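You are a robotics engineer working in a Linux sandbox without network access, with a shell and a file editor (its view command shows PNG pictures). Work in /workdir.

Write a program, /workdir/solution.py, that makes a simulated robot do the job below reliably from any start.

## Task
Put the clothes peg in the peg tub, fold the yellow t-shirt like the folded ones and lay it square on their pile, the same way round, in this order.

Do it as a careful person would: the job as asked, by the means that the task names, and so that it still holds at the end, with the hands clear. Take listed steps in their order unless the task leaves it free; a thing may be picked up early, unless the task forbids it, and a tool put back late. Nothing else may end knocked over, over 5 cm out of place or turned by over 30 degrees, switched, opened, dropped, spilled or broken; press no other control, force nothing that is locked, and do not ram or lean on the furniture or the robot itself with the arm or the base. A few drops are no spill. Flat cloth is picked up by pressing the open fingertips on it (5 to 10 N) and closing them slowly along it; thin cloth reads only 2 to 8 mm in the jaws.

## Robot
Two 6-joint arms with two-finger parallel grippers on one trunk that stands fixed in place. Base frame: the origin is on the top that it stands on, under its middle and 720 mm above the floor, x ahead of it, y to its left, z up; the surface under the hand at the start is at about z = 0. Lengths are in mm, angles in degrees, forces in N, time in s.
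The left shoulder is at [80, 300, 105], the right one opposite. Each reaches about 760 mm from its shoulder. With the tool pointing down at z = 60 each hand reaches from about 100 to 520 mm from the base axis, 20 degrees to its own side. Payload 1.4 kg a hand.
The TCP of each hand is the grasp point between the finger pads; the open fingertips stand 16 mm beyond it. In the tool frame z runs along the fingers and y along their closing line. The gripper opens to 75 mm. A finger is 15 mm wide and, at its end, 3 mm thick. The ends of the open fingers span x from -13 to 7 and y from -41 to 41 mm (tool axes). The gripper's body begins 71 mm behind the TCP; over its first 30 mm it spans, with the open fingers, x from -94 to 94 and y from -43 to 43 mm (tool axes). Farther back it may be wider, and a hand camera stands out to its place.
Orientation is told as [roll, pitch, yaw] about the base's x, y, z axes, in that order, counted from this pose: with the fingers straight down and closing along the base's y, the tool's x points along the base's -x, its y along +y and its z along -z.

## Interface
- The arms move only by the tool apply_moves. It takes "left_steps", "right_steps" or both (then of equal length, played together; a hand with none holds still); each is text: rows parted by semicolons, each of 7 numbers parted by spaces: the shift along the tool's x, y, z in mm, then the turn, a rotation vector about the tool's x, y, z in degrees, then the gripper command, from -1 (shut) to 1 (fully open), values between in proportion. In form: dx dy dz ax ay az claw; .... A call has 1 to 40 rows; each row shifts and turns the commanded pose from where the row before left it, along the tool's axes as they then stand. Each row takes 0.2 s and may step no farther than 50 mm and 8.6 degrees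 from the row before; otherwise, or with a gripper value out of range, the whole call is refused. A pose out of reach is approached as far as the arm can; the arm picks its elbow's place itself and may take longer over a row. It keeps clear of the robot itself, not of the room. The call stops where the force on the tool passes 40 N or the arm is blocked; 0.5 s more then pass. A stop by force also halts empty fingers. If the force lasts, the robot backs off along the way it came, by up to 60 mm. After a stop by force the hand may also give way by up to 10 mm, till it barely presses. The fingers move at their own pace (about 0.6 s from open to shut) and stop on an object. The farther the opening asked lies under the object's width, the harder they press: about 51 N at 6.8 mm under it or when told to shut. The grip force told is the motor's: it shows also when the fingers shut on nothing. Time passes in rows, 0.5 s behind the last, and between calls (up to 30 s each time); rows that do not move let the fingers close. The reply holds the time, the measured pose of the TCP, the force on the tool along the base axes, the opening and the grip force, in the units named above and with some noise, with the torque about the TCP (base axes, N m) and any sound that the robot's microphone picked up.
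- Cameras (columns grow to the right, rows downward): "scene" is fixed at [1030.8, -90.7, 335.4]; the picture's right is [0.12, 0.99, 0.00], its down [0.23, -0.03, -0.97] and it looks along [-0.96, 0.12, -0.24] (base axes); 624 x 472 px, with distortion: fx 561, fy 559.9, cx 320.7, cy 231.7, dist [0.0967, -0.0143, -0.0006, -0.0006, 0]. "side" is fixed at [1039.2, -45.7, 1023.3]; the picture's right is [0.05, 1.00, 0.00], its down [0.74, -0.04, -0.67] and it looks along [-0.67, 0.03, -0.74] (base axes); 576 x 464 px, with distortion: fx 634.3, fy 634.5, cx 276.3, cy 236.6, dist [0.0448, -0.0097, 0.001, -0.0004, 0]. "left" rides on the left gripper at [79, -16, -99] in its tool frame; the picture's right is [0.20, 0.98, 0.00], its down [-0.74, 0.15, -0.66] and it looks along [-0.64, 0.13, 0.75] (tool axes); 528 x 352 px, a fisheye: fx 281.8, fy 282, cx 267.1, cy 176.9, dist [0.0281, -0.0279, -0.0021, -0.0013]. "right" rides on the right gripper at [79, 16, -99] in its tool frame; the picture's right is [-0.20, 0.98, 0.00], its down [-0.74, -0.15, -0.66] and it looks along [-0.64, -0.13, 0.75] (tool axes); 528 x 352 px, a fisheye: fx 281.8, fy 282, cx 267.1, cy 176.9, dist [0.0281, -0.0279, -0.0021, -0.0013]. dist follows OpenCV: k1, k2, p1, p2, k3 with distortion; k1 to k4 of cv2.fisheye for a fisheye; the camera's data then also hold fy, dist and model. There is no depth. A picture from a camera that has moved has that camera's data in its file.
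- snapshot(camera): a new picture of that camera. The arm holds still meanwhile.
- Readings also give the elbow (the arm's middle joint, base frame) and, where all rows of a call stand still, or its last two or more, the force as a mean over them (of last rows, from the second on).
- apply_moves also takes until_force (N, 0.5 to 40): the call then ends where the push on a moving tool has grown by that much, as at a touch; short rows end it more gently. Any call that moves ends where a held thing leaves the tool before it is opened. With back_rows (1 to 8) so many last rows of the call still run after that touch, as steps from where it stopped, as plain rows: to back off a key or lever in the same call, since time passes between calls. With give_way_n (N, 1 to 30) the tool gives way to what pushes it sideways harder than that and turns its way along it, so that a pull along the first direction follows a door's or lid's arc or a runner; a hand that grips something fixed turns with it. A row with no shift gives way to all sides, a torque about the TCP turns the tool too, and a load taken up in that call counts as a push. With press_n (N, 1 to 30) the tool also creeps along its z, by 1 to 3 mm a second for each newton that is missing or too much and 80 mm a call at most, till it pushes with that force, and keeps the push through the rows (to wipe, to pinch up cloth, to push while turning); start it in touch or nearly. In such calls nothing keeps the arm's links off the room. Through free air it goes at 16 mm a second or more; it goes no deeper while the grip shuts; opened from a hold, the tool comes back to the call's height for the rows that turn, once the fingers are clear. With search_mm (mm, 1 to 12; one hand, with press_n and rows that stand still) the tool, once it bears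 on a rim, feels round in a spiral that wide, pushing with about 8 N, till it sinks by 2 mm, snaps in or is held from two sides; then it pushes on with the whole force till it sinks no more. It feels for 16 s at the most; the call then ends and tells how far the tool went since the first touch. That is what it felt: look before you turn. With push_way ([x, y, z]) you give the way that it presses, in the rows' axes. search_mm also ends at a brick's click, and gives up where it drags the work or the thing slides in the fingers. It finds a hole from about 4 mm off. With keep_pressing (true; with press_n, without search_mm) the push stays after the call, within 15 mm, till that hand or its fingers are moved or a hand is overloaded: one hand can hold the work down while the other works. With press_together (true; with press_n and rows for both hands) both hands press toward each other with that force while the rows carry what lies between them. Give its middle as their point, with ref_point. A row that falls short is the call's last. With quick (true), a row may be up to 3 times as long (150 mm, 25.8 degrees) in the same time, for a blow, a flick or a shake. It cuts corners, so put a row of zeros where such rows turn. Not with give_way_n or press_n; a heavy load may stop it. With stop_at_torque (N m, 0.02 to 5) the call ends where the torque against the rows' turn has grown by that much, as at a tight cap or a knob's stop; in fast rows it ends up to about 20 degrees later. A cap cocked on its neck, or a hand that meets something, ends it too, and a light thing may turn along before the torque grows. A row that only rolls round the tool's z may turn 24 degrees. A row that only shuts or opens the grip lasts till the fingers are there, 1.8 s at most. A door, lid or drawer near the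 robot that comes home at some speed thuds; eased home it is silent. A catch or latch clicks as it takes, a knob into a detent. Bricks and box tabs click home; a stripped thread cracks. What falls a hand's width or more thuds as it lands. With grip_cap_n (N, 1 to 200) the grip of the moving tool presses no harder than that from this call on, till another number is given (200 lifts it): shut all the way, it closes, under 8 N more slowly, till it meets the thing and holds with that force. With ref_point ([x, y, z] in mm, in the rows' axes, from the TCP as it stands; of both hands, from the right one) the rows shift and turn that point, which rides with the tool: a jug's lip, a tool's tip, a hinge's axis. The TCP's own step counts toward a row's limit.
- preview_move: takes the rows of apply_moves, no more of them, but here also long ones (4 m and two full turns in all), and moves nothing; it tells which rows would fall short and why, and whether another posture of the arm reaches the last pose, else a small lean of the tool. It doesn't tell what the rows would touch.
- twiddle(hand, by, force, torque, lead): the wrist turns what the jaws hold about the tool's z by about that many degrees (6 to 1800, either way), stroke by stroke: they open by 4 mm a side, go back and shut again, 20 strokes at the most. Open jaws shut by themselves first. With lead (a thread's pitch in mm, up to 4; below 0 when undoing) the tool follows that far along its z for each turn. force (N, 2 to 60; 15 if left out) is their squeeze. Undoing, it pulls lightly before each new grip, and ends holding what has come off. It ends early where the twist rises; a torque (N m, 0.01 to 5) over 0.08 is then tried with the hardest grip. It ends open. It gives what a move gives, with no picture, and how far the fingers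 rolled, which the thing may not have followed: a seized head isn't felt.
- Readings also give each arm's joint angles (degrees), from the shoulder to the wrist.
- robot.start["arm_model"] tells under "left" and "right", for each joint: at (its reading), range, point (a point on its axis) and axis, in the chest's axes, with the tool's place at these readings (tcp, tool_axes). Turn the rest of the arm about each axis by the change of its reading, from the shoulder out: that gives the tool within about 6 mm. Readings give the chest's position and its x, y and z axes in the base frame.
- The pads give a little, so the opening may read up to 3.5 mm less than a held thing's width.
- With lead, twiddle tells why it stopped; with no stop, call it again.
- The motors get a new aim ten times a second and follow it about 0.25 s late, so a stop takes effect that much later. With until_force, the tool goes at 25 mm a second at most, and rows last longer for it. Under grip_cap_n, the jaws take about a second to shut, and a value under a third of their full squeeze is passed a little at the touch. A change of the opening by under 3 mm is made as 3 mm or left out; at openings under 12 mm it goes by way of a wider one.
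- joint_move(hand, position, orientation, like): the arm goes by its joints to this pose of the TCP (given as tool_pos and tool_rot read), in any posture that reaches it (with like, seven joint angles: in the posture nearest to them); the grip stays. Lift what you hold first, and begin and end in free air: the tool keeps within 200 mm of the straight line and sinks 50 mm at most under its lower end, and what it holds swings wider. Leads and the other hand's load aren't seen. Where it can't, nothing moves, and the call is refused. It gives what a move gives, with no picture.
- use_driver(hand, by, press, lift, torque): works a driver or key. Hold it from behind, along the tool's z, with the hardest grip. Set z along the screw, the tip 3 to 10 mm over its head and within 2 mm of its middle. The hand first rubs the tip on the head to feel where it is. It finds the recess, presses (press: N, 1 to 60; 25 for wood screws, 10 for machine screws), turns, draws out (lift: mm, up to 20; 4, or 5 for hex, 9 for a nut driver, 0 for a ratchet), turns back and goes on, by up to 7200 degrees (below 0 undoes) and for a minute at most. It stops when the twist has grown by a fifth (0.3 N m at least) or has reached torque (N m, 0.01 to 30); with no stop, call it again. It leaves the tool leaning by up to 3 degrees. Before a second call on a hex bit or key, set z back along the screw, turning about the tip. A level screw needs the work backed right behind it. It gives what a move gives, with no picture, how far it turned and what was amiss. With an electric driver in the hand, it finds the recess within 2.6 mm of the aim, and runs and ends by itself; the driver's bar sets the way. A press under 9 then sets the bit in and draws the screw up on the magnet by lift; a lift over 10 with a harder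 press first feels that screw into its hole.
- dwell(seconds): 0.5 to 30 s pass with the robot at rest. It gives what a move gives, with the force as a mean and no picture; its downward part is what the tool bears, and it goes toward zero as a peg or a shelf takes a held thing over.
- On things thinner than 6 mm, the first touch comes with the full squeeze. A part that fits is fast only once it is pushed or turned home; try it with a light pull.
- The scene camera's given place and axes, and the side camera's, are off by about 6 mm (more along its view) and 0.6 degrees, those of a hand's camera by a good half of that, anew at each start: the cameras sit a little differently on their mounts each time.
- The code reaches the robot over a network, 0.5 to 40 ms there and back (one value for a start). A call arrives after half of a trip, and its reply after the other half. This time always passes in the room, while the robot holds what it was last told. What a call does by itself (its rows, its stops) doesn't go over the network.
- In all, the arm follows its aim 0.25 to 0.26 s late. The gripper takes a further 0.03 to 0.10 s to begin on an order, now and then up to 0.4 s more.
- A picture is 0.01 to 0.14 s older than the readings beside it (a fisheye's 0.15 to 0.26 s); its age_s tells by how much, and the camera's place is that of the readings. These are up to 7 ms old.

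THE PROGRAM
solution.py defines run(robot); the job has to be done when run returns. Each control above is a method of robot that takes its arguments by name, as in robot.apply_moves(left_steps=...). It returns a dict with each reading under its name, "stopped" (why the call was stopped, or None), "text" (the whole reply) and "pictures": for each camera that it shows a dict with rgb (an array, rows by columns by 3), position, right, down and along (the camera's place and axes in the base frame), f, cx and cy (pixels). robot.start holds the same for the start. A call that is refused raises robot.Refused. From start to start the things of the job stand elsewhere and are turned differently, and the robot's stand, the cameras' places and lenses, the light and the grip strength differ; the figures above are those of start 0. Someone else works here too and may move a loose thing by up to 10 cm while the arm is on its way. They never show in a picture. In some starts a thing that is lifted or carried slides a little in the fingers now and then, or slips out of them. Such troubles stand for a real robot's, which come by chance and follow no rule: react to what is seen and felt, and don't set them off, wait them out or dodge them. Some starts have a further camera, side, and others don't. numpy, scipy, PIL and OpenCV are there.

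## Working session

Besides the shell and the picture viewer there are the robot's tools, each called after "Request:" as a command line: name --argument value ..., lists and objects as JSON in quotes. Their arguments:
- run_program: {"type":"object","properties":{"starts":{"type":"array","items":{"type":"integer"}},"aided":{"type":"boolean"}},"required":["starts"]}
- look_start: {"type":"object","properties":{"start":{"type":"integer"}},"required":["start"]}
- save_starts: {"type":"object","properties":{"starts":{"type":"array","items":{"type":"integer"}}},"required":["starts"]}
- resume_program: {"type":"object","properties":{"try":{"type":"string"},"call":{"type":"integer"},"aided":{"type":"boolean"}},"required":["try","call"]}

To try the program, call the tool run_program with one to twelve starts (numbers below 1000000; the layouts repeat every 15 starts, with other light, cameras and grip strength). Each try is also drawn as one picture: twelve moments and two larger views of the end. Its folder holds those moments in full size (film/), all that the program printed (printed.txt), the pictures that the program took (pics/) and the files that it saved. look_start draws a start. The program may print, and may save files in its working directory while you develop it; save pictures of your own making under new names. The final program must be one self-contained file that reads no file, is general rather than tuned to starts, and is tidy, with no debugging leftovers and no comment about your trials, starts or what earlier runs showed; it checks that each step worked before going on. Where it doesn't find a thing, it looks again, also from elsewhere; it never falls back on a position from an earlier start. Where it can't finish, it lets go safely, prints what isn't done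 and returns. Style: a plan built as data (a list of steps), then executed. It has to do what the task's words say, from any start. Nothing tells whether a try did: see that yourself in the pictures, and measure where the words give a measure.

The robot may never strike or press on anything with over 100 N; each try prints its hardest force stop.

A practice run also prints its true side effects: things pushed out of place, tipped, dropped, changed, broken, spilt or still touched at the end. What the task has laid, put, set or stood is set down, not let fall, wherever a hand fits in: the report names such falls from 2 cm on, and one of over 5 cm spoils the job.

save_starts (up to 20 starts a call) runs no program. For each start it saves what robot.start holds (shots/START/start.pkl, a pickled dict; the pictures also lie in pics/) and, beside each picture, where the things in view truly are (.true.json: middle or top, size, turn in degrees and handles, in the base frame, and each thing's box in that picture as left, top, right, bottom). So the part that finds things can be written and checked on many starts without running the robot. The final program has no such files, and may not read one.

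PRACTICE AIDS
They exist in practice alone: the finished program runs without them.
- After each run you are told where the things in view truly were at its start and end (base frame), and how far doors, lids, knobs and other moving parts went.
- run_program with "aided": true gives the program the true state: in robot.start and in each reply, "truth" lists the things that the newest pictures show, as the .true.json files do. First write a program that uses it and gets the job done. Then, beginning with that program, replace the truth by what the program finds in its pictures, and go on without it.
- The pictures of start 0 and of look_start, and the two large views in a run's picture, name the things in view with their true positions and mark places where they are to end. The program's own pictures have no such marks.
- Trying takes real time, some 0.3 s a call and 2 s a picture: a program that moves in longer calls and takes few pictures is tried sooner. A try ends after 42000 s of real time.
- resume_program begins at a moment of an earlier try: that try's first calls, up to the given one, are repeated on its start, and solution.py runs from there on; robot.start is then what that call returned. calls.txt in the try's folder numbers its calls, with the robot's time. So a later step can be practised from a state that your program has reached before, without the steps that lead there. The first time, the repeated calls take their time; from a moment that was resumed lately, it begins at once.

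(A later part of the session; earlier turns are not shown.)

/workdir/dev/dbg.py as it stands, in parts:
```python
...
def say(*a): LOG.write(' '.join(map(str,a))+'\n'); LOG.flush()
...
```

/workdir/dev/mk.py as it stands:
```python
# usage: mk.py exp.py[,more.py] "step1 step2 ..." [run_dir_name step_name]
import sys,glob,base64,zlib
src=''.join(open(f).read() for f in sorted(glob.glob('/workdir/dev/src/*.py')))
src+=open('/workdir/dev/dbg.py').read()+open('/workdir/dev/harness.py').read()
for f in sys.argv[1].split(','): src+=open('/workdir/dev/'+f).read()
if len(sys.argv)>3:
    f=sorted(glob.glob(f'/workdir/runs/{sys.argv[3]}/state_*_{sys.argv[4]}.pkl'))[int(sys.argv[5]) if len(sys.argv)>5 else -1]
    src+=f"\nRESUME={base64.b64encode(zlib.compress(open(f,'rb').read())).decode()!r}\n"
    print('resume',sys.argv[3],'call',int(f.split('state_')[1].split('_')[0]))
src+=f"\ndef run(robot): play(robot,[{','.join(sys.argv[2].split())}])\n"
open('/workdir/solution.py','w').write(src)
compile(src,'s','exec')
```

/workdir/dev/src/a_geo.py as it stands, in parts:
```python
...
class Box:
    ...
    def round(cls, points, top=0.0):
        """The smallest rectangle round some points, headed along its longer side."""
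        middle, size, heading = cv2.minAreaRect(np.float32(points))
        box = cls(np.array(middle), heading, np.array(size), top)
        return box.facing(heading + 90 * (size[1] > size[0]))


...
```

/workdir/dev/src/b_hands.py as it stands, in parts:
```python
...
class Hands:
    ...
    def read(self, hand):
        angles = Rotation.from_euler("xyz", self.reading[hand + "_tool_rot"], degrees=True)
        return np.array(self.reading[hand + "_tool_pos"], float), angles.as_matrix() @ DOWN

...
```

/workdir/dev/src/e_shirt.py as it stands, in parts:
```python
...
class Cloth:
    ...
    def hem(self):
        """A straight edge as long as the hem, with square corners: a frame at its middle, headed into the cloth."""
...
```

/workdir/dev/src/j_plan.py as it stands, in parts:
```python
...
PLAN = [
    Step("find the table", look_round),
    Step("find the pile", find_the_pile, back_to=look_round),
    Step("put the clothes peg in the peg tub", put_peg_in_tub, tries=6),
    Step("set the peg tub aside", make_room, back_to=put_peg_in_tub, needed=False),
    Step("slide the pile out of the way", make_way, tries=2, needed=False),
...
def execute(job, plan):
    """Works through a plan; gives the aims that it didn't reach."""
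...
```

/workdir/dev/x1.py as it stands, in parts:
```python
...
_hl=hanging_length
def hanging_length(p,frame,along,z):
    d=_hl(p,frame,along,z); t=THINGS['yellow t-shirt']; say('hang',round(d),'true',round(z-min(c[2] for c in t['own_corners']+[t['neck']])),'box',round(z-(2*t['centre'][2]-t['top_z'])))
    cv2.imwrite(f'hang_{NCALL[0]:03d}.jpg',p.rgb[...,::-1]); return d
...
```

View /workdir/runs/089_start320/film.png

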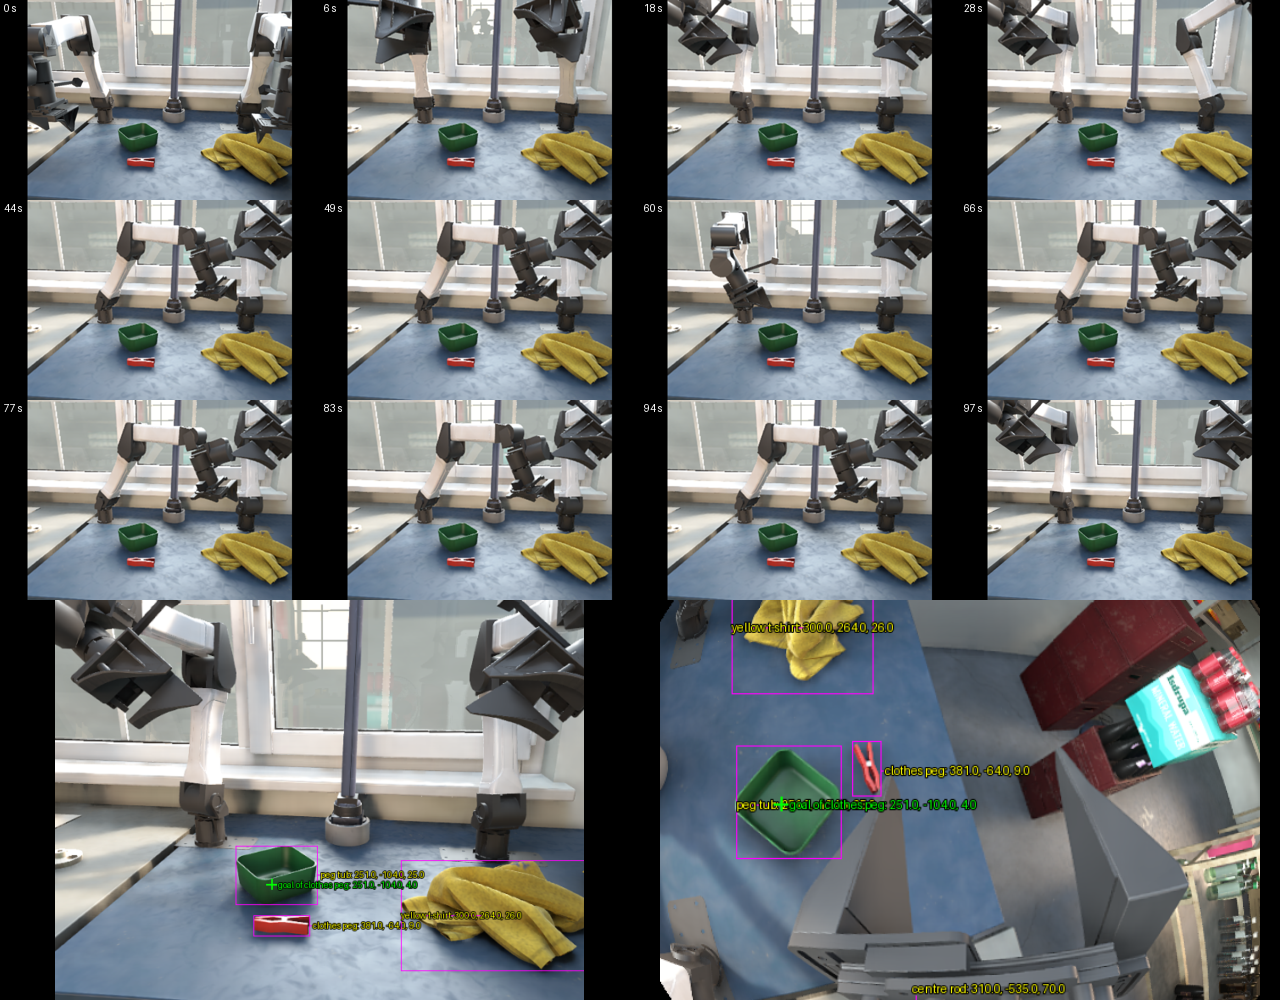

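View /workdir/runs/089_start318/film.png

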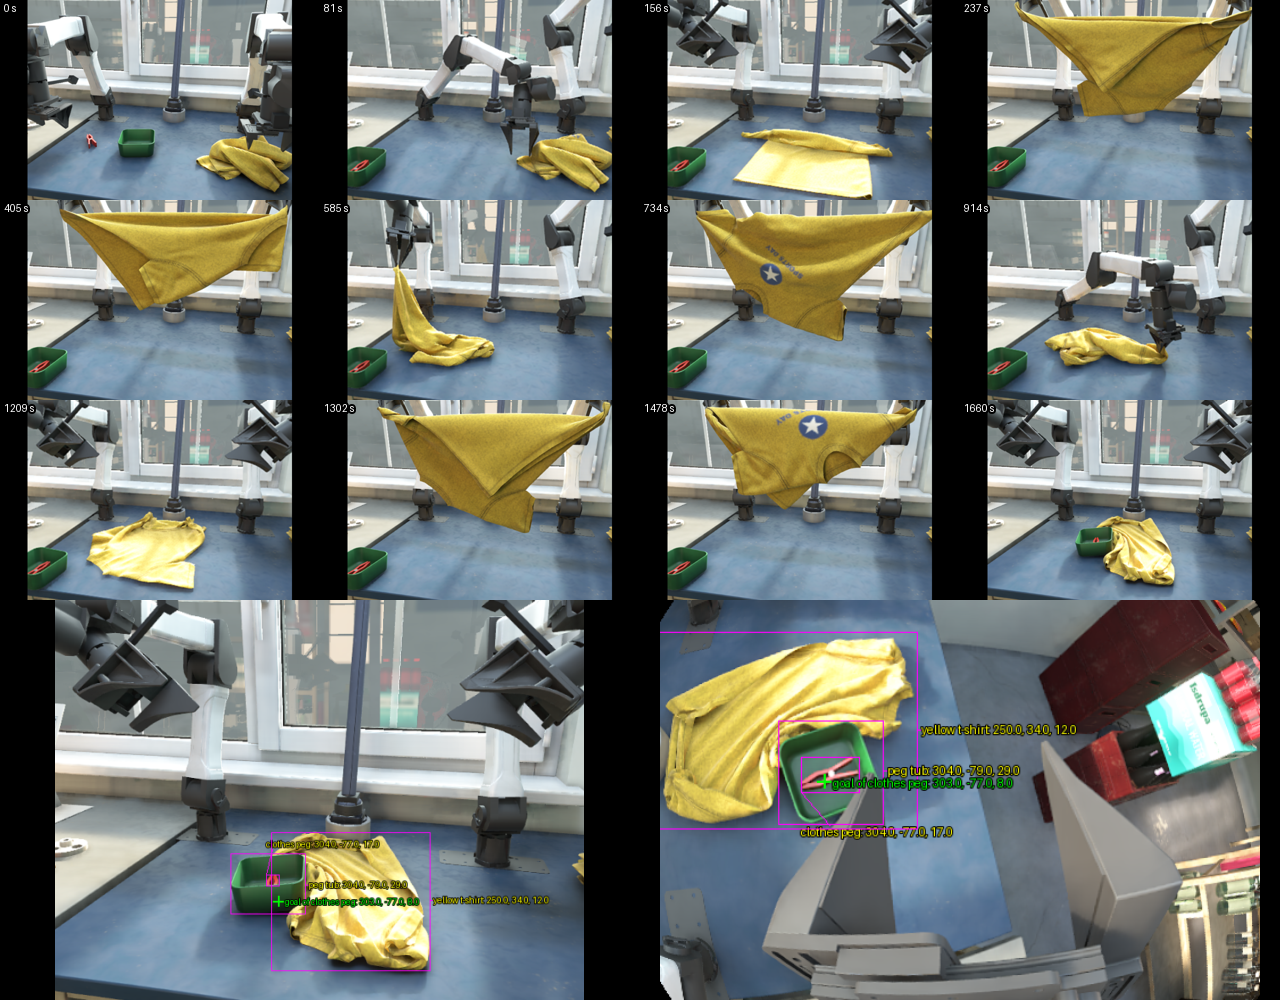

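```bash
cd /workdir && cat dev/src/b_hands.py dev/src/c_calib.py
```

```text
@dataclass
class Way:
    """A waypoint: where the fingertips and the tool's axes truly are to be, or else joint readings."""
    tip: object = None
    tool: object = None
    opening: float = None
    joints: object = None
    press: float = 0.0  # N, downward
    rows: int = 1


def way(xy, z, heading, tilt=0.0, lean=0.0, roll=0.0, **more):
    return Way(at_height(xy, z), tool_axes(heading, tilt, lean, roll), **more)


def width(opening):
    """The opening to command: a narrow one shuts the jaws."""
    return min(opening, OPEN) if opening >= SHUT else 0.0


def split_rows(rows, parts):
    """The same motion, with each row cut into so many equal parts."""
    return np.array([np.r_[Rotation.from_rotvec(-row[3:] * k / n, degrees=True).apply(row[:3]), row[3:]] / n
                     for row, n in zip(rows, parts) for k in range(n)])


class Hands:
    """Moves both hands through waypoints and takes pictures with their cameras."""

    def __init__(self, robot):
        self.robot = robot
        self.reading = dict(robot.start)
        chest = np.array(robot.start["chest position"])
        self.arms = {h: Arm(robot.start["arm_model"][h], chest) for h in HANDS}
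        self.command = {h: self.read(h) for h in HANDS}
        self.settled = {h: 1 for h in HANDS}
        self.mounts = {h: self.mount(h, Picture(robot.start["pictures"][h])) for h in HANDS}
        self.lag = {h: np.zeros(6) for h in HANDS}
        self.aperture = {h: OPEN for h in HANDS}

    def read(self, hand):
        angles = Rotation.from_euler("xyz", self.reading[hand + "_tool_rot"], degrees=True)
        return np.array(self.reading[hand + "_tool_pos"], float), angles.as_matrix() @ DOWN

    def mount(self, hand, picture):
        """The camera's place and axes in the tool frame."""
        tcp, tool = self.read(hand)
        return (picture.position - tcp) @ tool, picture.axes @ tool

    def joints(self, hand):
        return np.array(self.reading[hand + "_joint angles"])[self.arms[hand].used]

    def pose(self, hand):
        return self.arms[hand].true_pose(*self.read(hand))

    def tip(self, hand):
        tcp, tool = self.pose(hand)
        return tcp + tool @ TIP

    def heading(self, hand):
        """The heading of the closing line, counted from the arm's azimuth so as not to wrap."""
        tcp, tool = self.pose(hand)
        azimuth = self.arms[hand].azimuth(tcp)
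        return azimuth + wrap(bearing(tool[:, 1]) - 90 - azimuth)

    def opening(self, hand):
        return self.reading[hand + "_opening"]

    def shifted(self, hand, shift, **more):
        """A waypoint beside the hand's present place."""
        return Way(self.tip(hand) + shift, self.pose(hand)[1], **more)

    def aloft(self, hand, xy, z, heading, **more):
        """A waypoint with the fingers swung outward as far as suits the height."""
        swing = np.interp(z, [40, 220, 400, 480, 600], [0, 28, 62, 80, 95])
        return Way(at_height(xy, z), swung(tool_axes(heading), self.arms[hand].azimuth(xy), swing), **more)

    def target(self, hand, way, fine):
        """The pose to command for a waypoint."""
        arm = self.arms[hand]
        if way.joints is not None:
            return arm.forward(way.joints)[:2]
        tip, tool = way.tip, way.tool
        tcp, leaned = arm.within_reach(tip - tool @ TIP, tool)
        tcp, tool = arm.read_pose(tcp + (tool - leaned) @ TIP, leaned)
        extra = self.lag[hand] * fine
        if way.press:
            joints = arm.inverse(tcp, tool)[0]
            give = arm.yielding(joints, tip, [0, 0, -way.press])
            extra = extra + np.r_[give[:3] + np.cross(give[3:], tcp - tip), give[3:]]
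        return arm.within_reach(tcp + extra[:3], Rotation.from_rotvec(extra[3:]).as_matrix() @ tool)

    def stretch(self, hand, start, end, way, count):
        """The rows that lead from one pose to the next."""
        arm = self.arms[hand]
        first, last = arm.inverse(*start)[0], arm.inverse(*end)[0]
        poses = [arm.blend(start, end, share) if way.joints is None else arm.forward(first + (last - first) * share)
                 for share in np.arange(1, count) / count]
        poses = [start, *poses, end]
        return np.array([np.r_[a[1].T @ (b[0] - a[0]), np.degrees(rotation_vector(a[1].T @ b[1]))]
                         for a, b in zip(poses, poses[1:])])

    def move(self, ways, speed=230.0, rest=0, fine=False, touching=False, **options):
        """Plays the waypoints of one or both hands together; tells whether they got through.

        With `fine` the hands also make up for the lag that their last free move left."""
        for _ in range(4):
            rows, marks = self.rows(ways, speed, fine, options.get("quick"))
            for hand in ways:
                rows[hand] += [[0.0] * 6 + [self.aperture[hand]]] * rest
            ended = self.play(rows, options)
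            for hand in ways:
                self.take_stock(hand, ended is None, fine or touching, touching)
            if ended is None:
                return True
            done = int(np.searchsorted(marks, ended, "right"))
            if self.reading["stopped"] or done == len(marks):
                return not self.reading["stopped"]
            ways = {hand: listed[done:] for hand, listed in ways.items()}
        return False

    def rows(self, ways, speed, fine, quick):
        """Each hand's rows for the waypoints, and the number of the row that ends each waypoint."""
        limits = (148.0, 25.5) if quick else (49.5, 8.5)
        rows, counts = {h: [] for h in ways}, []
        for together in zip(*ways.values()):
            ends, count = {}, max(way.rows for way in together)
            for hand, way in zip(ways, together):
                ends[hand] = self.command[hand]
                self.arms[hand].opening = width(max(self.aperture[hand], way.opening or 0))
                if way.tip is not None or way.joints is not None:
                    ends[hand] = self.target(hand, way, fine)
                count = max(count, int(np.ceil(norm(ends[hand][0] - self.command[hand][0]) / (speed * 0.2))))
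            for _ in range(3):
                steps = {h: self.stretch(h, self.command[h], ends[h], way, count) for h, way in zip(ways, together)}
                excess = np.max([np.linalg.norm(s.reshape(-1, 2, 3), axis=2) / limits for s in steps.values()], (0, 2))
                if excess.max() <= 1:
                    break
                count = max(count + 1, int(np.ceil(excess.sum())))
            steps = {h: split_rows(s, np.maximum(np.int32(np.ceil(excess)), 1)) for h, s in steps.items()}
            count = max(map(len, steps.values()))
            counts.append(count)
            for hand, way in zip(ways, together):
                before = self.aperture[hand]
                self.aperture[hand] = before if way.opening is None else way.opening
                openings = np.linspace(before, self.aperture[hand], count + 1)[1:]
                rows[hand] += np.c_[steps[hand], openings if way.rows > 1 else [openings[-1]] * count].tolist()
                self.command[hand], self.arms[hand].opening = ends[hand], OPEN
        return rows, np.cumsum(counts)

    def play(self, rows, options):
        """Sends the rows; gives the number of the row that ended them early, if one did."""
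        for first in range(0, max(map(len, rows.values())), 40):
            steps = {hand + "_steps": "; ".join(
                " ".join(f"{v:.3f}" for v in [*row[:6], 2 * width(row[6]) / OPEN - 1])
                for row in listed[first:first + 40]) for hand, listed in rows.items()}
            self.reading = self.robot.apply_moves(**steps, **options)
            short = re.search(r"out of reach.*?rows? (\d+)", self.reading["text"])
            if short or self.reading["stopped"]:
                return first + (int(short[1]) if short else 0)
        return None

    def take_stock(self, hand, through, biased, touching):
        """Keeps track of the commanded pose, which the robot doesn't tell, and of the hand's lag behind it."""
        tcp, tool = self.read(hand)
        if not through:
            self.command[hand], self.settled[hand], self.lag[hand] = (tcp, tool), 1, np.zeros(6)
            return
        command_tcp, command_tool = self.command[hand]
        lag = np.r_[command_tcp - tcp, rotation_vector(command_tool @ tool.T)]
        if not biased:
            self.settled[hand] += 1
            drift = lag / self.settled[hand]
            self.command[hand] = command_tcp - drift[:3], Rotation.from_rotvec(-drift[3:]).as_matrix() @ command_tool
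            lag = lag - drift
        if not touching:
            self.lag[hand] = lag

    def vantage(self, hand, spot, height, table, offset, opening):
        """Joint readings that put the camera over a spot, with the spot clear of the fingers in its picture."""
        arm, (position, axes) = self.arms[hand], self.mounts[hand]
        eye = at_height(spot[:2] + np.asarray(offset), spot[2] + height)
        gaze = (spot - eye) / norm(spot - eye)
        aim = [0, -0.3, 1] if opening > 50 else [-0.55, -0.25, 1]
        tool = Rotation.align_vectors([gaze], [aim @ axes])[0]
        tools = (Rotation.from_rotvec(np.radians(np.r_[0:360:6])[:, None] * gaze) * tool).as_matrix()
        tcps = eye - tools @ position
        joints, margin = arm.inverse(tcps, tools)
        wrists = tcps - tools @ arm.hand
        to_wall = np.min([table.size[1] / 2 - table.local(points)[:, 1] for points in (tcps, wrists)], 0)
        cost = np.abs(joints - self.joints(hand)).max(1) + 50 * np.maximum(MARGIN + 5 - margin, 0) + 5 * np.maximum(150 - to_wall, 0)
        best = cost.argmin()
        return arm.inverse(*arm.within_reach(tcps[best], tools[best]))[0]

    def picture(self, hand):
        """A picture of a hand's camera, with the camera where it truly is."""
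        picture = Picture(self.robot.snapshot(camera=hand)["pictures"][hand])
        picture.joints, picture.hand = self.joints(hand), hand
        picture.correct(self.arms[hand].error(picture.joints, picture.position, camera=True))
        picture.free = clear_of_fingers(picture, *self.pose(hand), self.opening(hand))
        return picture


def clear_of_fingers(picture, tcp, tool, opening):
    """The pixels that the camera's own gripper doesn't hide."""
    finger = np.array([[8, 0, 16], [-13, 0, 16], [8, 4, 16], [-13, 4, 16], [9, 22, -66], [-30, -4, -58], [-30, 22, -66]])
    parts = [(finger + [0, opening / 2, 0]) * [1, side, 1] for side in (1, -1)]
    hidden = np.zeros(picture.rgb.shape[:2], np.uint8)
    for part in parts:
        pixels = picture.project(tcp + part @ tool.T)
        cv2.fillConvexPoly(hidden, cv2.convexHull(np.int32(pixels[pixels[:, 0] > -50])), 1)
    height, width = hidden.shape
    hidden[int(0.83 * height):, int(0.15 * width):int(0.85 * width)] = 1
    return cv2.dilate(hidden, cv2.getStructuringElement(cv2.MORPH_ELLIPSE, (17, 17))) == 0


# ---------------------------------------------------------------- self-calibration

def features(picture):
    grey = cv2.createCLAHE(3, (6, 6)).apply(cv2.cvtColor(picture.rgb, cv2.COLOR_RGB2GRAY))
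    free = cv2.erode(np.uint8(picture.free), np.ones((21, 21)))
    points, looks = cv2.SIFT_create(1800, contrastThreshold=0.015, enable_precise_upscale=True).detectAndCompute(grey, free)
    pixels = np.array([point.pt for point in points])
    return pixels, np.sqrt(looks / looks.sum(1, keepdims=True)), picture.rays(pixels)


def matches(first, second, baseline):
    """Index pairs of the features that two pictures share."""
    likeness = first[1] @ second[1].T
    planes = np.cross(baseline, first[2])
    planes /= np.linalg.norm(planes, axis=1, keepdims=True)
    likeness[np.abs(np.float32(planes) @ np.float32(second[2]).T) > 0.18] = 0
    i, j, back = np.arange(len(likeness)), likeness.argmax(1), likeness.argmax(0)
    best = likeness[i, j]
    likeness[i, j] = 0
    good = (back[j] == i) & (best > 0.85) & (1 - best < 0.64 * (1 - likeness.max(1)))
    i, j = i[good], j[good]
    if len(i) < 12:
        return []
    ahead = Rotation.align_vectors([[0, 0, 1]], [first[2][i].mean(0) + second[2][j].mean(0)])[0]
    a, b = ahead.apply(first[2][i]), ahead.apply(second[2][j])
    good = (a[:, 2] > 0.3) & (b[:, 2] > 0.3)
    if good.sum() < 12:
        return []
    a, b = a[good, :2] / a[good, 2:], b[good, :2] / b[good, 2:]
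    fits = cv2.findEssentialMat(a, b, np.eye(3), cv2.RANSAC, 0.999, 0.005, 300)[1]
    if fits is None or fits.sum() < 12 or fits.mean() < 0.4:
        return []
    return list(zip(i[good][fits[:, 0] > 0], j[good][fits[:, 0] > 0]))


def sightings(pictures):
    """For each sighting of a spot seen more than once: its picture, spot, ray and whether it looks like the table."""
    found = [features(picture) for picture in pictures]
    parent = {}

    def root(key):
        while parent.setdefault(key, key) != key:
            key = parent[key]
        return key

    for a in range(len(pictures)):
        for b in range(a):
            for i, j in matches(found[a], found[b], pictures[b].position - pictures[a].position):
                parent[root((a, i))] = root((b, j))
    spots = {}
    for key in list(parent):
        spots.setdefault(root(key), []).append(key)
    spots = [spot for spot in spots.values() if len({view for view, _ in spot}) == len(spot)]
    if len(spots) < 100:
        raise Trouble("the hand cameras see too little to check the arms")
    tops = [table_coloured(picture.rgb) for picture in pictures]
    rows = [(view, index, found[view][2][i], tops[view][tuple(np.int32(found[view][0][i][::-1]))])
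            for index, spot in enumerate(spots) for view, i in spot]
    return [np.array(column) for column in zip(*rows)]


def calibrate(arms, pictures):
    """Bundle adjustment: finds the arms' errors from the pictures and puts the pictures' poses right."""
    view, spot, rays, blue = sightings(pictures)
    views, spots, size = len(pictures), spot.max() + 1, len(Arm.SPREAD)
    basis = np.zeros((views, 6, 2, size))
    for index, picture in enumerate(pictures):
        basis[index, :, HANDS.index(picture.hand)] = arms[picture.hand].error_basis(picture.joints, picture.position, True)
    basis = basis.reshape(6 * views, -1)
    gain = basis * np.tile(Arm.SPREAD, 2) ** 2
    prior = np.linalg.inv(gain @ basis.T + np.diag(np.tile([0.6] * 3 + [0.002] * 3, views) ** 2))
    origins = np.array([picture.position for picture in pictures])
    errors = np.zeros((views, 6))
    blue = np.bincount(spot, blue) > 0.7 * np.bincount(spot)
    on_table = np.zeros(spots, bool)

    def summed(index, count, values):
        total = np.zeros((count, *values.shape[1:]))
        np.add.at(total, index, values)
        return total

    for step in range(40):
        seen = Rotation.from_rotvec(errors[view, 3:]).apply(rays)
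        eyes = (origins + errors[:, :3])[view]
        if step in (0, 6, 12):
            across = np.eye(3) - seen[:, :, None] * seen[:, None]
            pull = np.einsum("nij,nj->ni", across, eyes) + 0.002 * (eyes + 900 * seen)
            points = np.linalg.solve(summed(spot, spots, across + 0.002 * np.eye(3)), summed(spot, spots, pull)[..., None])[..., 0]
        if step in (15, 20, 25, 30):
            on_table = blue & (np.abs(points[:, 2]) < (30 if step == 15 else 8)) & (np.abs(points[:, 1]) < 350)
        depth = np.linalg.norm(points[spot] - eyes, axis=1)
        toward = (points[spot] - eyes) / depth[:, None]
        miss = toward - seen
        off = np.linalg.norm(miss, axis=1)
        weight = (off < 0.012 if step > 20 else 1) / (1 + (off / max(0.003, 0.06 * 0.8 ** step)) ** 2) / 0.002 ** 2
        by_point = (np.eye(3) - toward[:, :, None] * toward[:, None]) / depth[:, None, None]
        slopes = np.concatenate([-by_point, cross_matrix(seen), by_point], 2)
        normal = np.einsum("n,nki,nkj->nij", weight, slopes, slopes)
        push = -np.einsum("n,nki,nk->ni", weight, slopes, miss)
        point_normal, point_push = summed(spot, spots, normal[:, 6:, 6:]), summed(spot, spots, push[:, 6:])
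        point_normal += np.eye(3) / (0.3 * np.bincount(spot, depth) / np.bincount(spot))[:, None, None] ** 2
        level = on_table / (1 + (points[:, 2] / 4) ** 2)
        point_normal[:, 2, 2] += level
        point_push[:, 2] -= level * points[:, 2]
        coupling = np.zeros((views, 6, spots, 3))
        coupling[view, :, spot] = normal[:, :6, 6:]
        coupling = coupling.reshape(6 * views, spots, 3)
        loose = np.linalg.inv(point_normal)
        passed = (coupling.transpose(1, 0, 2) @ loose).transpose(1, 0, 2).reshape(6 * views, -1)
        system = prior - passed @ coupling.reshape(6 * views, -1).T
        for index, block in enumerate(summed(view, views, normal[:, :6, :6])):
            system[6 * index:6 * index + 6, 6 * index:6 * index + 6] += block
        change = np.linalg.solve(system, summed(view, views, push[:, :6]).ravel() - prior @ errors.ravel()
                                 - passed @ point_push.ravel())
        points += np.einsum("nij,nj->ni", loose, point_push - np.einsum("inj,i->nj", coupling, change))
        errors += change.reshape(views, 6)
    if np.mean(off < 0.006) < 0.5:
        raise Trouble("the hand cameras' pictures don't fit together")
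    for hand, found in zip(HANDS, (gain.T @ prior @ errors.ravel()).reshape(2, size)):
        arms[hand].errors = arms[hand].errors + found
    for picture, error in zip(pictures, errors):
        picture.correct(error)
```

View /workdir/runs/089_start315/film.png

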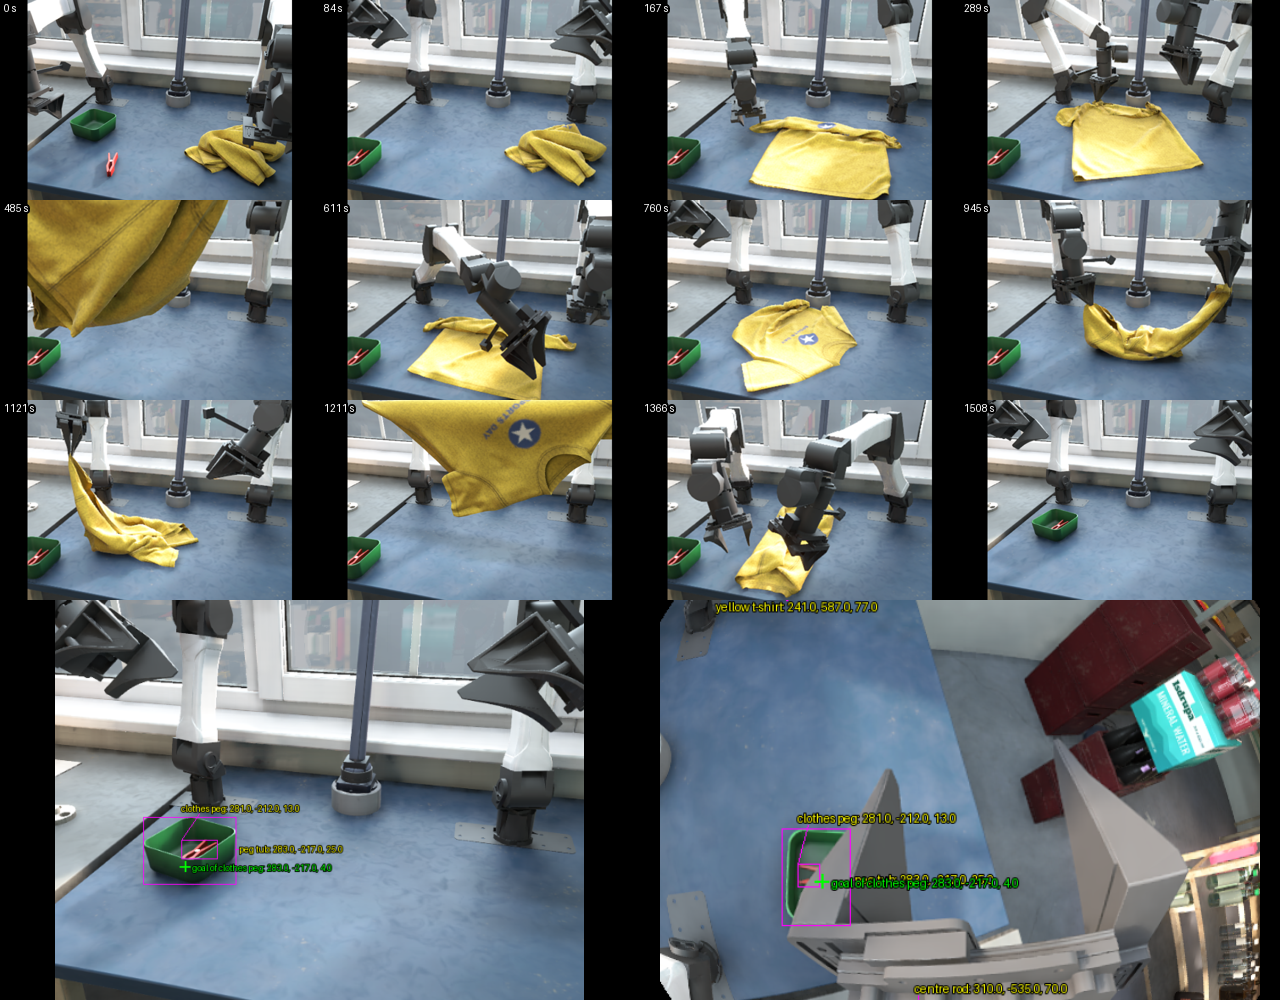

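```bash
cd /workdir && cat dev/dbg.py | cut -c1-260; cat dev/x1.py | cut -c1-300; cat dev/mkarm.py; awk '$2>60 && $2<330 {printf "%s:%s%s ", $1, int($2), ($4=="snapshot"?"S":"")}' runs/089_start318/calls.txt; ls runs/080_start280 | head -30 | tr '\n' ' '; ls view | head -50 | tr '\n' ' '; du -sh dev shots runs
```

```text
import time, pickle, sys
LOG=open('log.txt','w'); T0=time.time(); THINGS={}; NCALL=[0]; REC=[]; CL=[]
def say(*a): LOG.write(' '.join(map(str,a))+'\n'); LOG.flush()
def I(v): return str(np.round(np.array(v,float)).astype(int).tolist()).replace(' ','')
def note(r):
    for t in r.get('truth') or []:
        n=t['name']
        if n.startswith('folded'): n+=str(int(t['centre'][2]//21))
        THINGS[n]=t
class Spy:
    def __init__(s,robot,start=None): s.r=robot; s.start=start or robot.start; s.Refused=robot.Refused; note(robot.start)
    def __getattr__(s,n):
        def f(**k):
            r=getattr(s.r,n)(**k); NCALL[0]+=1; note(r); return r
        return f
_move=Hands.move
def move(self,ways,*a,**k):
    t=self.reading['clock']; ok=_move(self,ways,*a,**k); L=self.reading; s=THINGS.get('yellow t-shirt'); f=sys._getframe(1)
    while f.f_code.co_name in('go','go_both'): f=f.f_back
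    def one(h):
        p,R=self.pose(h); y=R[:,1]; w=[w for w in ways[h] if w.tip is not None]
        return f"|{h[0]} {I(self.tip(h))}"+(f"e{I(self.tip(h)-w[-1].tip)}" if w else '')+f" h{self.heading(h):.0f} t{np.degrees(np.arccos(-R[2,2])):.0f} lv{np.degrees(np.arcsin(y[2])):.0f} F{I(L[h+'_ft_force'])} op{L[h+'_opening']}"
    say(f"[{NCALL[0]} {time.time()-T0:.0f}s {L['clock']:.0f}+{L['clock']-t:.1f}] {f.f_code.co_name}",*[x[:170] for x in L['text'].split('\n') if not x.startswith(('stops so far','left_','right_','left joints','right joints','chest','clock'))],*[one(h) for h in
    if f.f_code.co_name.startswith(SNAP) and ok: snap(self)
    return ok
SNAP=()
Hands.move=move
_pic=Hands.picture
def picture(self,hand):
    p=_pic(self,hand); p.call=NCALL[0]; p.truth=dict(THINGS); REC.append(p); return p
Hands.picture=picture
def dump(job):
    pickle.dump(dict(pics=[p.__dict__ for p in REC],errors={h:job.hands.arms[h].errors for h in HANDS},boxes={k:v.__dict__ for k,v in job.__dict__.items() if isinstance(v,Box)}),open('rec.pkl','wb'))
def snap(hands):
    try: hands.robot.snapshot(camera='side')
    except Exception as e: hands.robot.snapshot(camera='scene')
BUDGET=7500
def late():
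    if time.time()-T0>BUDGET: raise SystemError('enough')
_nl=next_lay
def next_lay(job,c,laid,k):
    h=c.hem(); say('fit',{'heap':None}.get(laid[-1],laid[-1]),'face',c.face,'hem',h and (I(h.middle),round(h.heading),round(h.size[1]))); late()
    save_state(job,'lay')
    return _nl(job,c,laid,k)
_fo=follow
def follow(job,c):
    f,l,m=c.collar(job.shirt); b=job.shirt; _fo(job,c); ok=job.shirt is not b; o=job.shirt.local(c.rim); say(f'neck {f.heading:.1f}deg {l:.0f} sd{m:.1f}',int(ok),f'fr{b.heading:.1f}','w',I([o[:,1].min(),o[:,1].max()]),'foot',round(o[:,0].min())); return ok
_st=stretch
def stretch(job,*a):
    s=_st(job,*a); say('span',round(s)); return s
_at=attempt
def attempt(job,action):
    say('==',action.__name__); ok=_at(job,action); save_state(job,action.__name__)
    if action.__name__=='check_pile': job.hands.robot.snapshot(camera='scene'); job.view('right',at_height(job.pile.middle,job.pile.top),110,(60,-300),opening=0)
    return ok
def whole(job):
    try: say(execute(job,PLAN))
    except SystemError: say('ENOUGH')
    say(execute(job,TIDY_UP))
    if job.pile_home: top_of_pile(job); scene(job)

_hl=hanging_length
def hanging_length(p,frame,along,z):
    d=_hl(p,frame,along,z); t=THINGS['yellow t-shirt']; say('hang',round(d),'true',round(z-min(c[2] for c in t['own_corners']+[t['neck']])),'box',round(z-(2*t['centre'][2]-t['top_z'])))
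    cv2.imwrite(f'hang_{NCALL[0]:03d}.jpg',p.rgb[...,::-1]); return d
_pa=partners
def partners(c,otherwise):
    r=_pa(c,otherwise); t=THINGS['yellow t-shirt']; T=np.array(t['own_corners']+[t['neck']])[:,:2]
    say('pair',int(otherwise),r and ''.join(f"{'hHsSn'[np.linalg.norm(T-x,axis=1).argmin()]}{int(np.linalg.norm(T-x,axis=1).min())}" for x in r)); return r
# mkarm.py START: writes dev/xarm.py, which lets a dev build resume a plain run
import pickle,sys
S=pickle.load(open(f'/workdir/shots/{sys.argv[1]}/start.pkl','rb'))
import numpy as np
def plain(v):
    if isinstance(v,dict): return {k:plain(x) for k,x in v.items()}
    if isinstance(v,(list,tuple,np.ndarray)): return [plain(x) for x in v]
    return v.item() if isinstance(v,np.generic) else v
open('/workdir/dev/xarm.py','w').write(f'''
ARM={plain({k:S[k] for k in ("arm_model","chest position")})!r}
def make_job(robot,cls):
    r=dict(robot.dwell(seconds=0.5)); r.update(ARM); r['pictures']={{h:robot.snapshot(camera=h)['pictures'][h] for h in HANDS}}
    return cls(Spy(robot,r))
''')
53:61 54:61S 55:62 56:63 57:65 58:68 59:69 60:71 61:72 62:72S 63:72S 64:75 65:75S 66:76S 67:77 68:79 69:80 70:81 71:83 72:84 73:88 74:90 75:90S 76:91 77:92 78:93 79:95 80:96 81:97 82:98 83:99 84:100 85:100 86:101 87:102 88:102S 89:107 90:108 91:110 92:110S 93:110S 94:112 95:113 96:114 97:115 98:117 99:118 100:119 101:121 102:122 103:123 104:125 105:126 106:128 107:130 108:130S 109:130S 110:133 111:134 112:134 113:136 114:137 115:138 116:140 117:141 118:143 119:144 120:144 121:145 122:146 123:147 124:147S 125:152 126:154 127:155 128:155S 129:155S 130:158 131:159 132:160 133:161 134:163 135:164 136:165 137:166 138:169 139:169 140:170 141:171 142:171 143:172 144:173 145:174 146:176 147:180 148:182 149:182S 150:183 151:184 152:185 153:186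 154:187 155:189 156:190 157:191 158:192 159:192 160:193 161:194 162:195 163:195S 164:200 165:201 166:203 167:203S 168:203S 169:206 170:207 171:207 172:209 173:210 174:212 175:213 176:214 177:214 178:215 179:217 180:222 181:223 182:223S 183:225 184:226 185:226 186:228 187:229 188:231 189:232 190:233 191:234 192:234 193:235 194:236 195:236 196:236S 197:242 198:243 199:245 200:245S 201:245S 202:247 203:248 204:249 205:250 206:252 207:254 208:255 209:256 210:256 211:261 212:263 213:265 214:267 215:270 216:272 217:272S 218:272S 219:274 220:275 221:276 222:278 223:279 224:281 225:282 226:283 227:283 228:288 229:290 230:293 231:295 232:297 233:299 234:299S 235:299S 236:301 237:302 238:303 239:305 240:306 241:307 242:308 243:310 244:311 245:312 246:313 247:314 248:315 249:317 250:321 251:323 252:323S 253:324 254:324S 255:326 256:326 257:327 258:329 calls.txt film.png hang_089.jpg hang_109.jpg hang_262.jpg log.txt printed.txt solution.py state_025_look_round.pkl state_030_find_the_pile.pkl state_052_put_peg_in_tub.pkl state_063_make_room.pkl state_063_make_way.pkl state_066_lay.pkl state_094_lay.pkl state_114_lay.pkl state_134_spread_shirt.pkl state_157_fold_sides.pkl state_166_draw_collar_in.pkl state_176_fold_in_half.pkl state_182_check_pack.pkl state_182_make_way.pkl state_185_lay.pkl state_202_lay.pkl state_219_lay.pkl state_267_put_pile_back.pkl state_280_put_tub_back.pkl state_281_clear_hands.pkl state_281_whole.pkl a.png b.png h.jpg scene.png side.png 38M	dev
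87M	shots
4.1G	runs
```

```bash
cd /workdir && python3 - <<'E'
s=open('dev/x1.py').read()
s=s.replace("def hanging_length(p,frame,along,z):\n    d=_hl(p,frame,along,z);","def hanging_length(p,frame,along,z,*a):\n    d=_hl(p,frame,along,z,*a);").replace("say('hang',round(d),","say('hang',d,")
open('dev/x1.py','w').write(s)
open('dev/x10.py','w').write('''
_nl2=next_lay
def next_lay(job,c,laid,k):
    if job.lays>3: h=c.hem(); say('last',laid[-1],h); raise SystemError('enough')
    return _nl2(job,c,laid,k)
_fpeg=find_peg
def find_peg(ps,t):
    r=_fpeg(ps,t); say('peg',len(ps),r); return r
def first(job):
    try: say(execute(job,PLAN[:6]))
    except SystemError: say('ENOUGH')
    say('table',job.table)
_play=play
def play(*a):
    _play(*a); raise SystemExit('dev build ends here')
''')
E
python3 dev/mk.py x1.py,x10.py first
```

```text
(no output)
```

Request:
run_program --starts '[315,318,320]' --aided true

```text
start 315: the program crashed; ended at 162 s after 129 calls; force stops 0; side effects: none; picture: runs/090_start315/film.png
truly, at the start (base frame, mm): clothes peg middle [438.0, -93.0, 9.0], turned 17.0 degrees; tub top [285.0, -222.0, 4.0], turned 76.0 degrees; yellow t-shirt middle [300.0, 235.0, 26.0], its own corners (two of the hem, then the upper outer ends) [[351.0, 266.0, 6.0], [332.0, 216.0, 2.0], [285.0, 267.0, 1.0], [324.0, 91.0, 7.0]], the middle of its top edge [266.0, 191.0, 2.0], 21% lying open; peg tub middle [285.0, -222.0, 25.0], turned 76.0 degrees; price sign middle [363.0, -535.0, 48.0], turned 90.0 degrees; coin plate middle [415.0, -535.0, 38.0], turned 90.0 degrees; parts block middle [383.0, -535.0, 24.0], turned 90.0 degrees; centre rod middle [310.0, -535.0, 70.0], turned 90.0 degrees; chute plate middle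 [475.0, -535.0, 35.0], turned 90.0 degrees; dosing wheel middle [213.0, -535.0, 21.0], turned 90.0 degrees; folded yellow t-shirt middle [216.0, 572.0, 31.0], turned 102.0 degrees; folded yellow t-shirt middle [222.0, 584.0, 52.0], turned 101.0 degrees; folded yellow t-shirt middle [220.0, 579.0, 10.0], turned 99.0 degrees; coin box middle [392.0, -661.0, 51.0], turned 105.0 degrees; domed lid middle [248.0, -665.0, 24.0], turned 90.0 degrees
truly, at the end (base frame, mm): clothes peg middle [482.0, -295.0, 13.0], turned 1.0 degrees; tub top [482.0, -295.0, 4.0], turned 90.0 degrees; yellow t-shirt middle [292.0, 76.0, 7.0], its own corners (two of the hem, then the upper outer ends) [[435.0, 76.0, 11.0], [301.0, 348.0, 2.0], [452.0, 209.0, 1.0], [232.0, -189.0, 14.0]], the middle of its top edge [384.0, -61.0, 2.0], 55% lying open; peg tub middle [482.0, -295.0, 25.0], turned 90.0 degrees; centre rod middle [310.0, -535.0, 70.0], turned 90.0 degrees; price sign middle [363.0, -535.0, 48.0], turned 90.0 degrees
truly, parts that move: window handle turns from 0 (shut) to 90 (open) degrees: 0 at the start, 0 to 0 on the way, 0 at the end
The t-shirt is taken up anew: the right hand caught no cloth.
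The t-shirt is taken up anew: the right hand caught no cloth.
dev build ends here

start 318: the program crashed; ended at 168 s after 132 calls; force stops 0; side effects: none; picture: runs/090_start318/film.png
truly, at the start (base frame, mm): clothes peg middle [292.0, -249.0, 9.0], turned -141.0 degrees; tub top [304.0, -72.0, 4.0], turned 103.0 degrees; yellow t-shirt middle [313.0, 272.0, 26.0], its own corners (two of the hem, then the upper outer ends) [[365.0, 302.0, 6.0], [345.0, 252.0, 2.0], [300.0, 304.0, 1.0], [333.0, 128.0, 7.0]], the middle of its top edge [278.0, 229.0, 2.0], 20% lying open; price sign middle [363.0, -535.0, 48.0], turned 90.0 degrees; coin plate middle [415.0, -535.0, 38.0], turned 90.0 degrees; parts block middle [383.0, -535.0, 24.0], turned 90.0 degrees; chute plate middle [475.0, -535.0, 35.0], turned 90.0 degrees; centre rod middle [310.0, -535.0, 70.0], turned 90.0 degrees; peg tub middle [304.0, -72.0, 25.0], turned 103.0 degrees; folded yellow t-shirt middle [198.0, 532.0, 52.0], turned 85.0 degrees; folded yellow t-shirt middle [194.0, 530.0, 31.0], turned 86.0 degrees; dosing wheel middle [213.0, -535.0, 21.0], turned 90.0 degrees; folded yellow t-shirt middle [200.0, 538.0, 10.0], turned 83.0 degrees; coin box middle [392.0, -661.0, 51.0], turned 105.0 degrees; domed lid middle [248.0, -665.0, 24.0], turned 90.0 degrees
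truly, at the end (base frame, mm): clothes peg middle [492.0, -297.0, 13.0], turned -180.0 degrees; tub top [484.0, -298.0, 4.0], turned 90.0 degrees; yellow t-shirt middle [290.0, 65.0, 9.0], its own corners (two of the hem, then the upper outer ends) [[481.0, 90.0, 2.0], [239.0, 213.0, 1.0], [384.0, 228.0, 1.0], [271.0, -224.0, 8.0]], the middle of its top edge [368.0, -45.0, 2.0], 45% lying open; peg tub middle [484.0, -298.0, 25.0], turned 90.0 degrees; centre rod middle [310.0, -535.0, 70.0], turned 90.0 degrees; price sign middle [363.0, -535.0, 48.0], turned 90.0 degrees
truly, parts that move: window handle turns from 0 (shut) to 90 (open) degrees: 0 at the start, 0 to 0 on the way, 0 at the end
dev build ends here

start 320: the program crashed; ended at 96 s after 93 calls; force stops 0; side effects: none; picture: runs/090_start320/film.png
truly, at the start (base frame, mm): clothes peg middle [381.0, -64.0, 9.0], turned -85.0 degrees; tub top [251.0, -104.0, 4.0], turned -49.0 degrees; yellow t-shirt middle [300.0, 264.0, 26.0], its own corners (two of the hem, then the upper outer ends) [[357.0, 282.0, 6.0], [326.0, 238.0, 2.0], [294.0, 299.0, 1.0], [287.0, 119.0, 7.0]], the middle of its top edge [256.0, 230.0, 2.0], 20% lying open; price sign middle [363.0, -535.0, 48.0], turned 90.0 degrees; coin plate middle [415.0, -535.0, 38.0], turned 90.0 degrees; parts block middle [383.0, -535.0, 24.0], turned 90.0 degrees; centre rod middle [310.0, -535.0, 70.0], turned 90.0 degrees; chute plate middle [475.0, -535.0, 35.0], turned 90.0 degrees; peg tub middle [251.0, -104.0, 25.0], turned -49.0 degrees; dosing wheel middle [213.0, -535.0, 21.0], turned 90.0 degrees; folded yellow t-shirt middle [211.0, 564.0, 31.0], turned 121.0 degrees; folded yellow t-shirt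 middle [213.0, 570.0, 52.0], turned 120.0 degrees; folded yellow t-shirt middle [213.0, 572.0, 10.0], turned 118.0 degrees; coin box middle [392.0, -661.0, 51.0], turned 105.0 degrees; domed lid middle [248.0, -665.0, 24.0], turned 90.0 degrees
truly, at the end (base frame, mm): clothes peg middle [381.0, -64.0, 9.0], turned -85.0 degrees; tub top [251.0, -104.0, 4.0], turned -49.0 degrees; yellow t-shirt middle [300.0, 264.0, 26.0], its own corners (two of the hem, then the upper outer ends) [[357.0, 282.0, 6.0], [326.0, 238.0, 2.0], [294.0, 299.0, 1.0], [287.0, 119.0, 7.0]], the middle of its top edge [256.0, 230.0, 2.0], 20% lying open; peg tub middle [251.0, -104.0, 25.0], turned -49.0 degrees; folded yellow t-shirt middle [213.0, 570.0, 52.0], turned 120.0 degrees; folded yellow t-shirt middle [211.0, 564.0, 31.0], turned 121.0 degrees; folded yellow t-shirt middle [213.0, 572.0, 10.0], turned 118.0 degrees
truly, parts that move: window handle turns from 0 (shut) to 90 (open) degrees: 0 at the start, 0 to 0 on the way, 0 at the end
Trouble: a move was cut short (out of reach).
Trouble: a move was cut short (out of reach).
Trouble: a move was cut short (out of reach).
Trouble: a move was cut short (out of reach).
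Trouble: a move was cut short (out of reach).
Trouble: a move was cut short (out of reach).
dev build ends here
```

```bash
cd /workdir && cp dev/plain_089.py solution.py; grep -v '^\[' runs/090_start320/log.txt | cut -c1-220 | head -12; grep '^\[' runs/090_start320/log.txt | sed -n '14,19p' | cut -c1-330; for s in 315 318; do echo; grep -v '^\[' runs/090_start$s/log.txt | cut -c1-200; done; ls dev/*.py | tr '\n' ' '
```

```text
== first
== look_round
== find_the_pile
== put_peg_in_tub
peg 16 Box(middle=array([ 59.24676387, 308.43740952]), heading=112.6035008696432, size=array([62.61107599, 47.68931786]), top=17.0)
== put_peg_in_tub
peg 16 Box(middle=array([ 59.24676387, 308.43740952]), heading=112.6035008696432, size=array([62.61107599, 47.68931786]), top=17.0)
== put_peg_in_tub
peg 16 Box(middle=array([ 59.24676387, 308.43740952]), heading=112.6035008696432, size=array([62.61107599, 47.68931786]), top=17.0)
== put_peg_in_tub
peg 16 Box(middle=array([ 59.24676387, 308.43740952]), heading=112.6035008696432, size=array([62.61107599, 47.68931786]), top=17.0)
== put_peg_in_tub
[32 64s 41+2.2] view |r [258,-126,134] h-65 t24 lv7 F[2,0,2] op75.0 T [[357,282,6],[326,238,2],[294,299,1],[287,119,7],[256,230,2]]
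[38 69s 46+4.5] view right hand out of reach, approached as far as the arm can: row 1 (row 1: the arm would meet the other arm; short by 75.0 mm and 4.0 degrees) |r [185,200,140] h-42 t26 lv15 F[-2,-2,-1] op75.0 T [[357,282,6],[326,238,2],[294,299,1],[287,119,7],[256,230,2]]
[40 70s 48+1.8] recover |l [322,190,332]e[0,0,0] h97 t64 lv-39 F[0,2,0] op75.0
[42 71s 49+1.7] recover right hand out of reach, approached as far as the arm can: row 1 (row 1: the arm would meet the other arm; short by 10.0 mm and 0.0 degrees) |r [185,199,140]e[0,0,-10] h-42 t26 lv15 F[-2,-2,-2] op75.0
[43 72s 50+0.7] put_peg_in_tub |r [185,199,140] h-42 t26 lv15 F[-2,-2,-2] op75.0
[44 73s 52+1.6] view |r [270,-129,129] h-60 t23 lv6 F[2,-1,1] op75.0 T [[357,282,6],[326,238,2],[294,299,1],[287,119,7],[256,230,2]]

== first
== look_round
== find_the_pile
== put_peg_in_tub
peg 16 Box(middle=array([436.11734958, -90.70230124]), heading=-163.20625577501636, size=array([82.54776785, 29.11724756]), top=17.0)
== make_room
== make_way
== spread_shirt
fit None face 1 hem None
span 550
hang 254.0 true 278 box 202
fit ends face 1 hem None
pair 0 s7H80
fit ends face 1 hem None
pair 0 s8H71
last ends None
ENOUGH
table Box(middle=array([219., 243.]), heading=np.float64(0.0), size=array([ 638., 1194.]), top=0.0)

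== first
== look_round
== find_the_pile
== put_peg_in_tub
peg 16 Box(middle=array([ 292.3403838 , -246.56090703]), heading=-140.4976150799334, size=array([82.27169785, 28.69611996]), top=17.0)
== make_room
== make_way
== spread_shirt
fit None face 1 hem None
span 518
hang 236.0 true 264 box 209
fit ends face 1 hem None
pair 0 h4H23
span 345
span 334
neck -28.9deg 362 sd34.1 0 fr-39.6 w [-80,138] foot -66
fit hem face 1 hem None
span 474
hang 234.0 true 239 box 167
last ends Box(middle=array([353.,  19.]), heading=164.7448812969422, size=array([  0.        , 342.05262753]), top=0.0)
ENOUGH
table Box(middle=array([220., 245.]), heading=np.float64(0.0), size=array([ 640., 1206.]), top=0.0)
dev/afterhem.py dev/cam.py dev/chk1.py dev/dbg.py dev/ends_set.py dev/fanstat.py dev/finv.py dev/gripstat.py dev/harness.py dev/headstat.py dev/hemstat.py dev/kin.py dev/landstat.py dev/lastv.py dev/laystat.py dev/lint.py dev/looks.py dev/mk.py dev/mk2.py dev/mkarm.py dev/mock.py dev/mont.py dev/off.py dev/onp.py dev/packs.py dev/packset.py dev/pick.py dev/pk.py dev/plain_081.py dev/plain_089.py dev/plainm.py dev/plainp.py dev/plainv.py dev/policy.py dev/prefold.py dev/pv.py dev/raw.py dev/rows.py dev/seq.py dev/show.py dev/smoke.py dev/strips.py dev/sub.py dev/sum2.py dev/t1.py dev/t_24.py dev/t_appr.py dev/t_cal.py dev/t_cal2.py dev/t_cal3.py dev/t_ends.py dev/t_feat.py dev/t_find.py dev/t_fit.py dev/t_hem.py dev/t_ik.py dev/t_lie.py dev/t_lower.py dev/t_mock.py dev/t_neck.py dev/t_neck2.py dev/t_neck3.py dev/t_path.py dev/t_peg.py dev/t_pile.py dev/t_pose.py dev/t_puck.py dev/t_push.py dev/t_skew.py dev/t_smooth.py dev/t_smooth2.py dev/t_smooth3.py dev/t_stance.py dev/t_star.py dev/t_table.py dev/t_width.py dev/tile.py dev/top.py dev/x0.py dev/x1.py dev/x10.py dev/x2.py dev/x2_side.py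 dev/x3.py dev/x4.py dev/x5.py dev/x6.py dev/x7.py dev/x8.py dev/x9.py dev/x9v.py dev/xarm.py 
```

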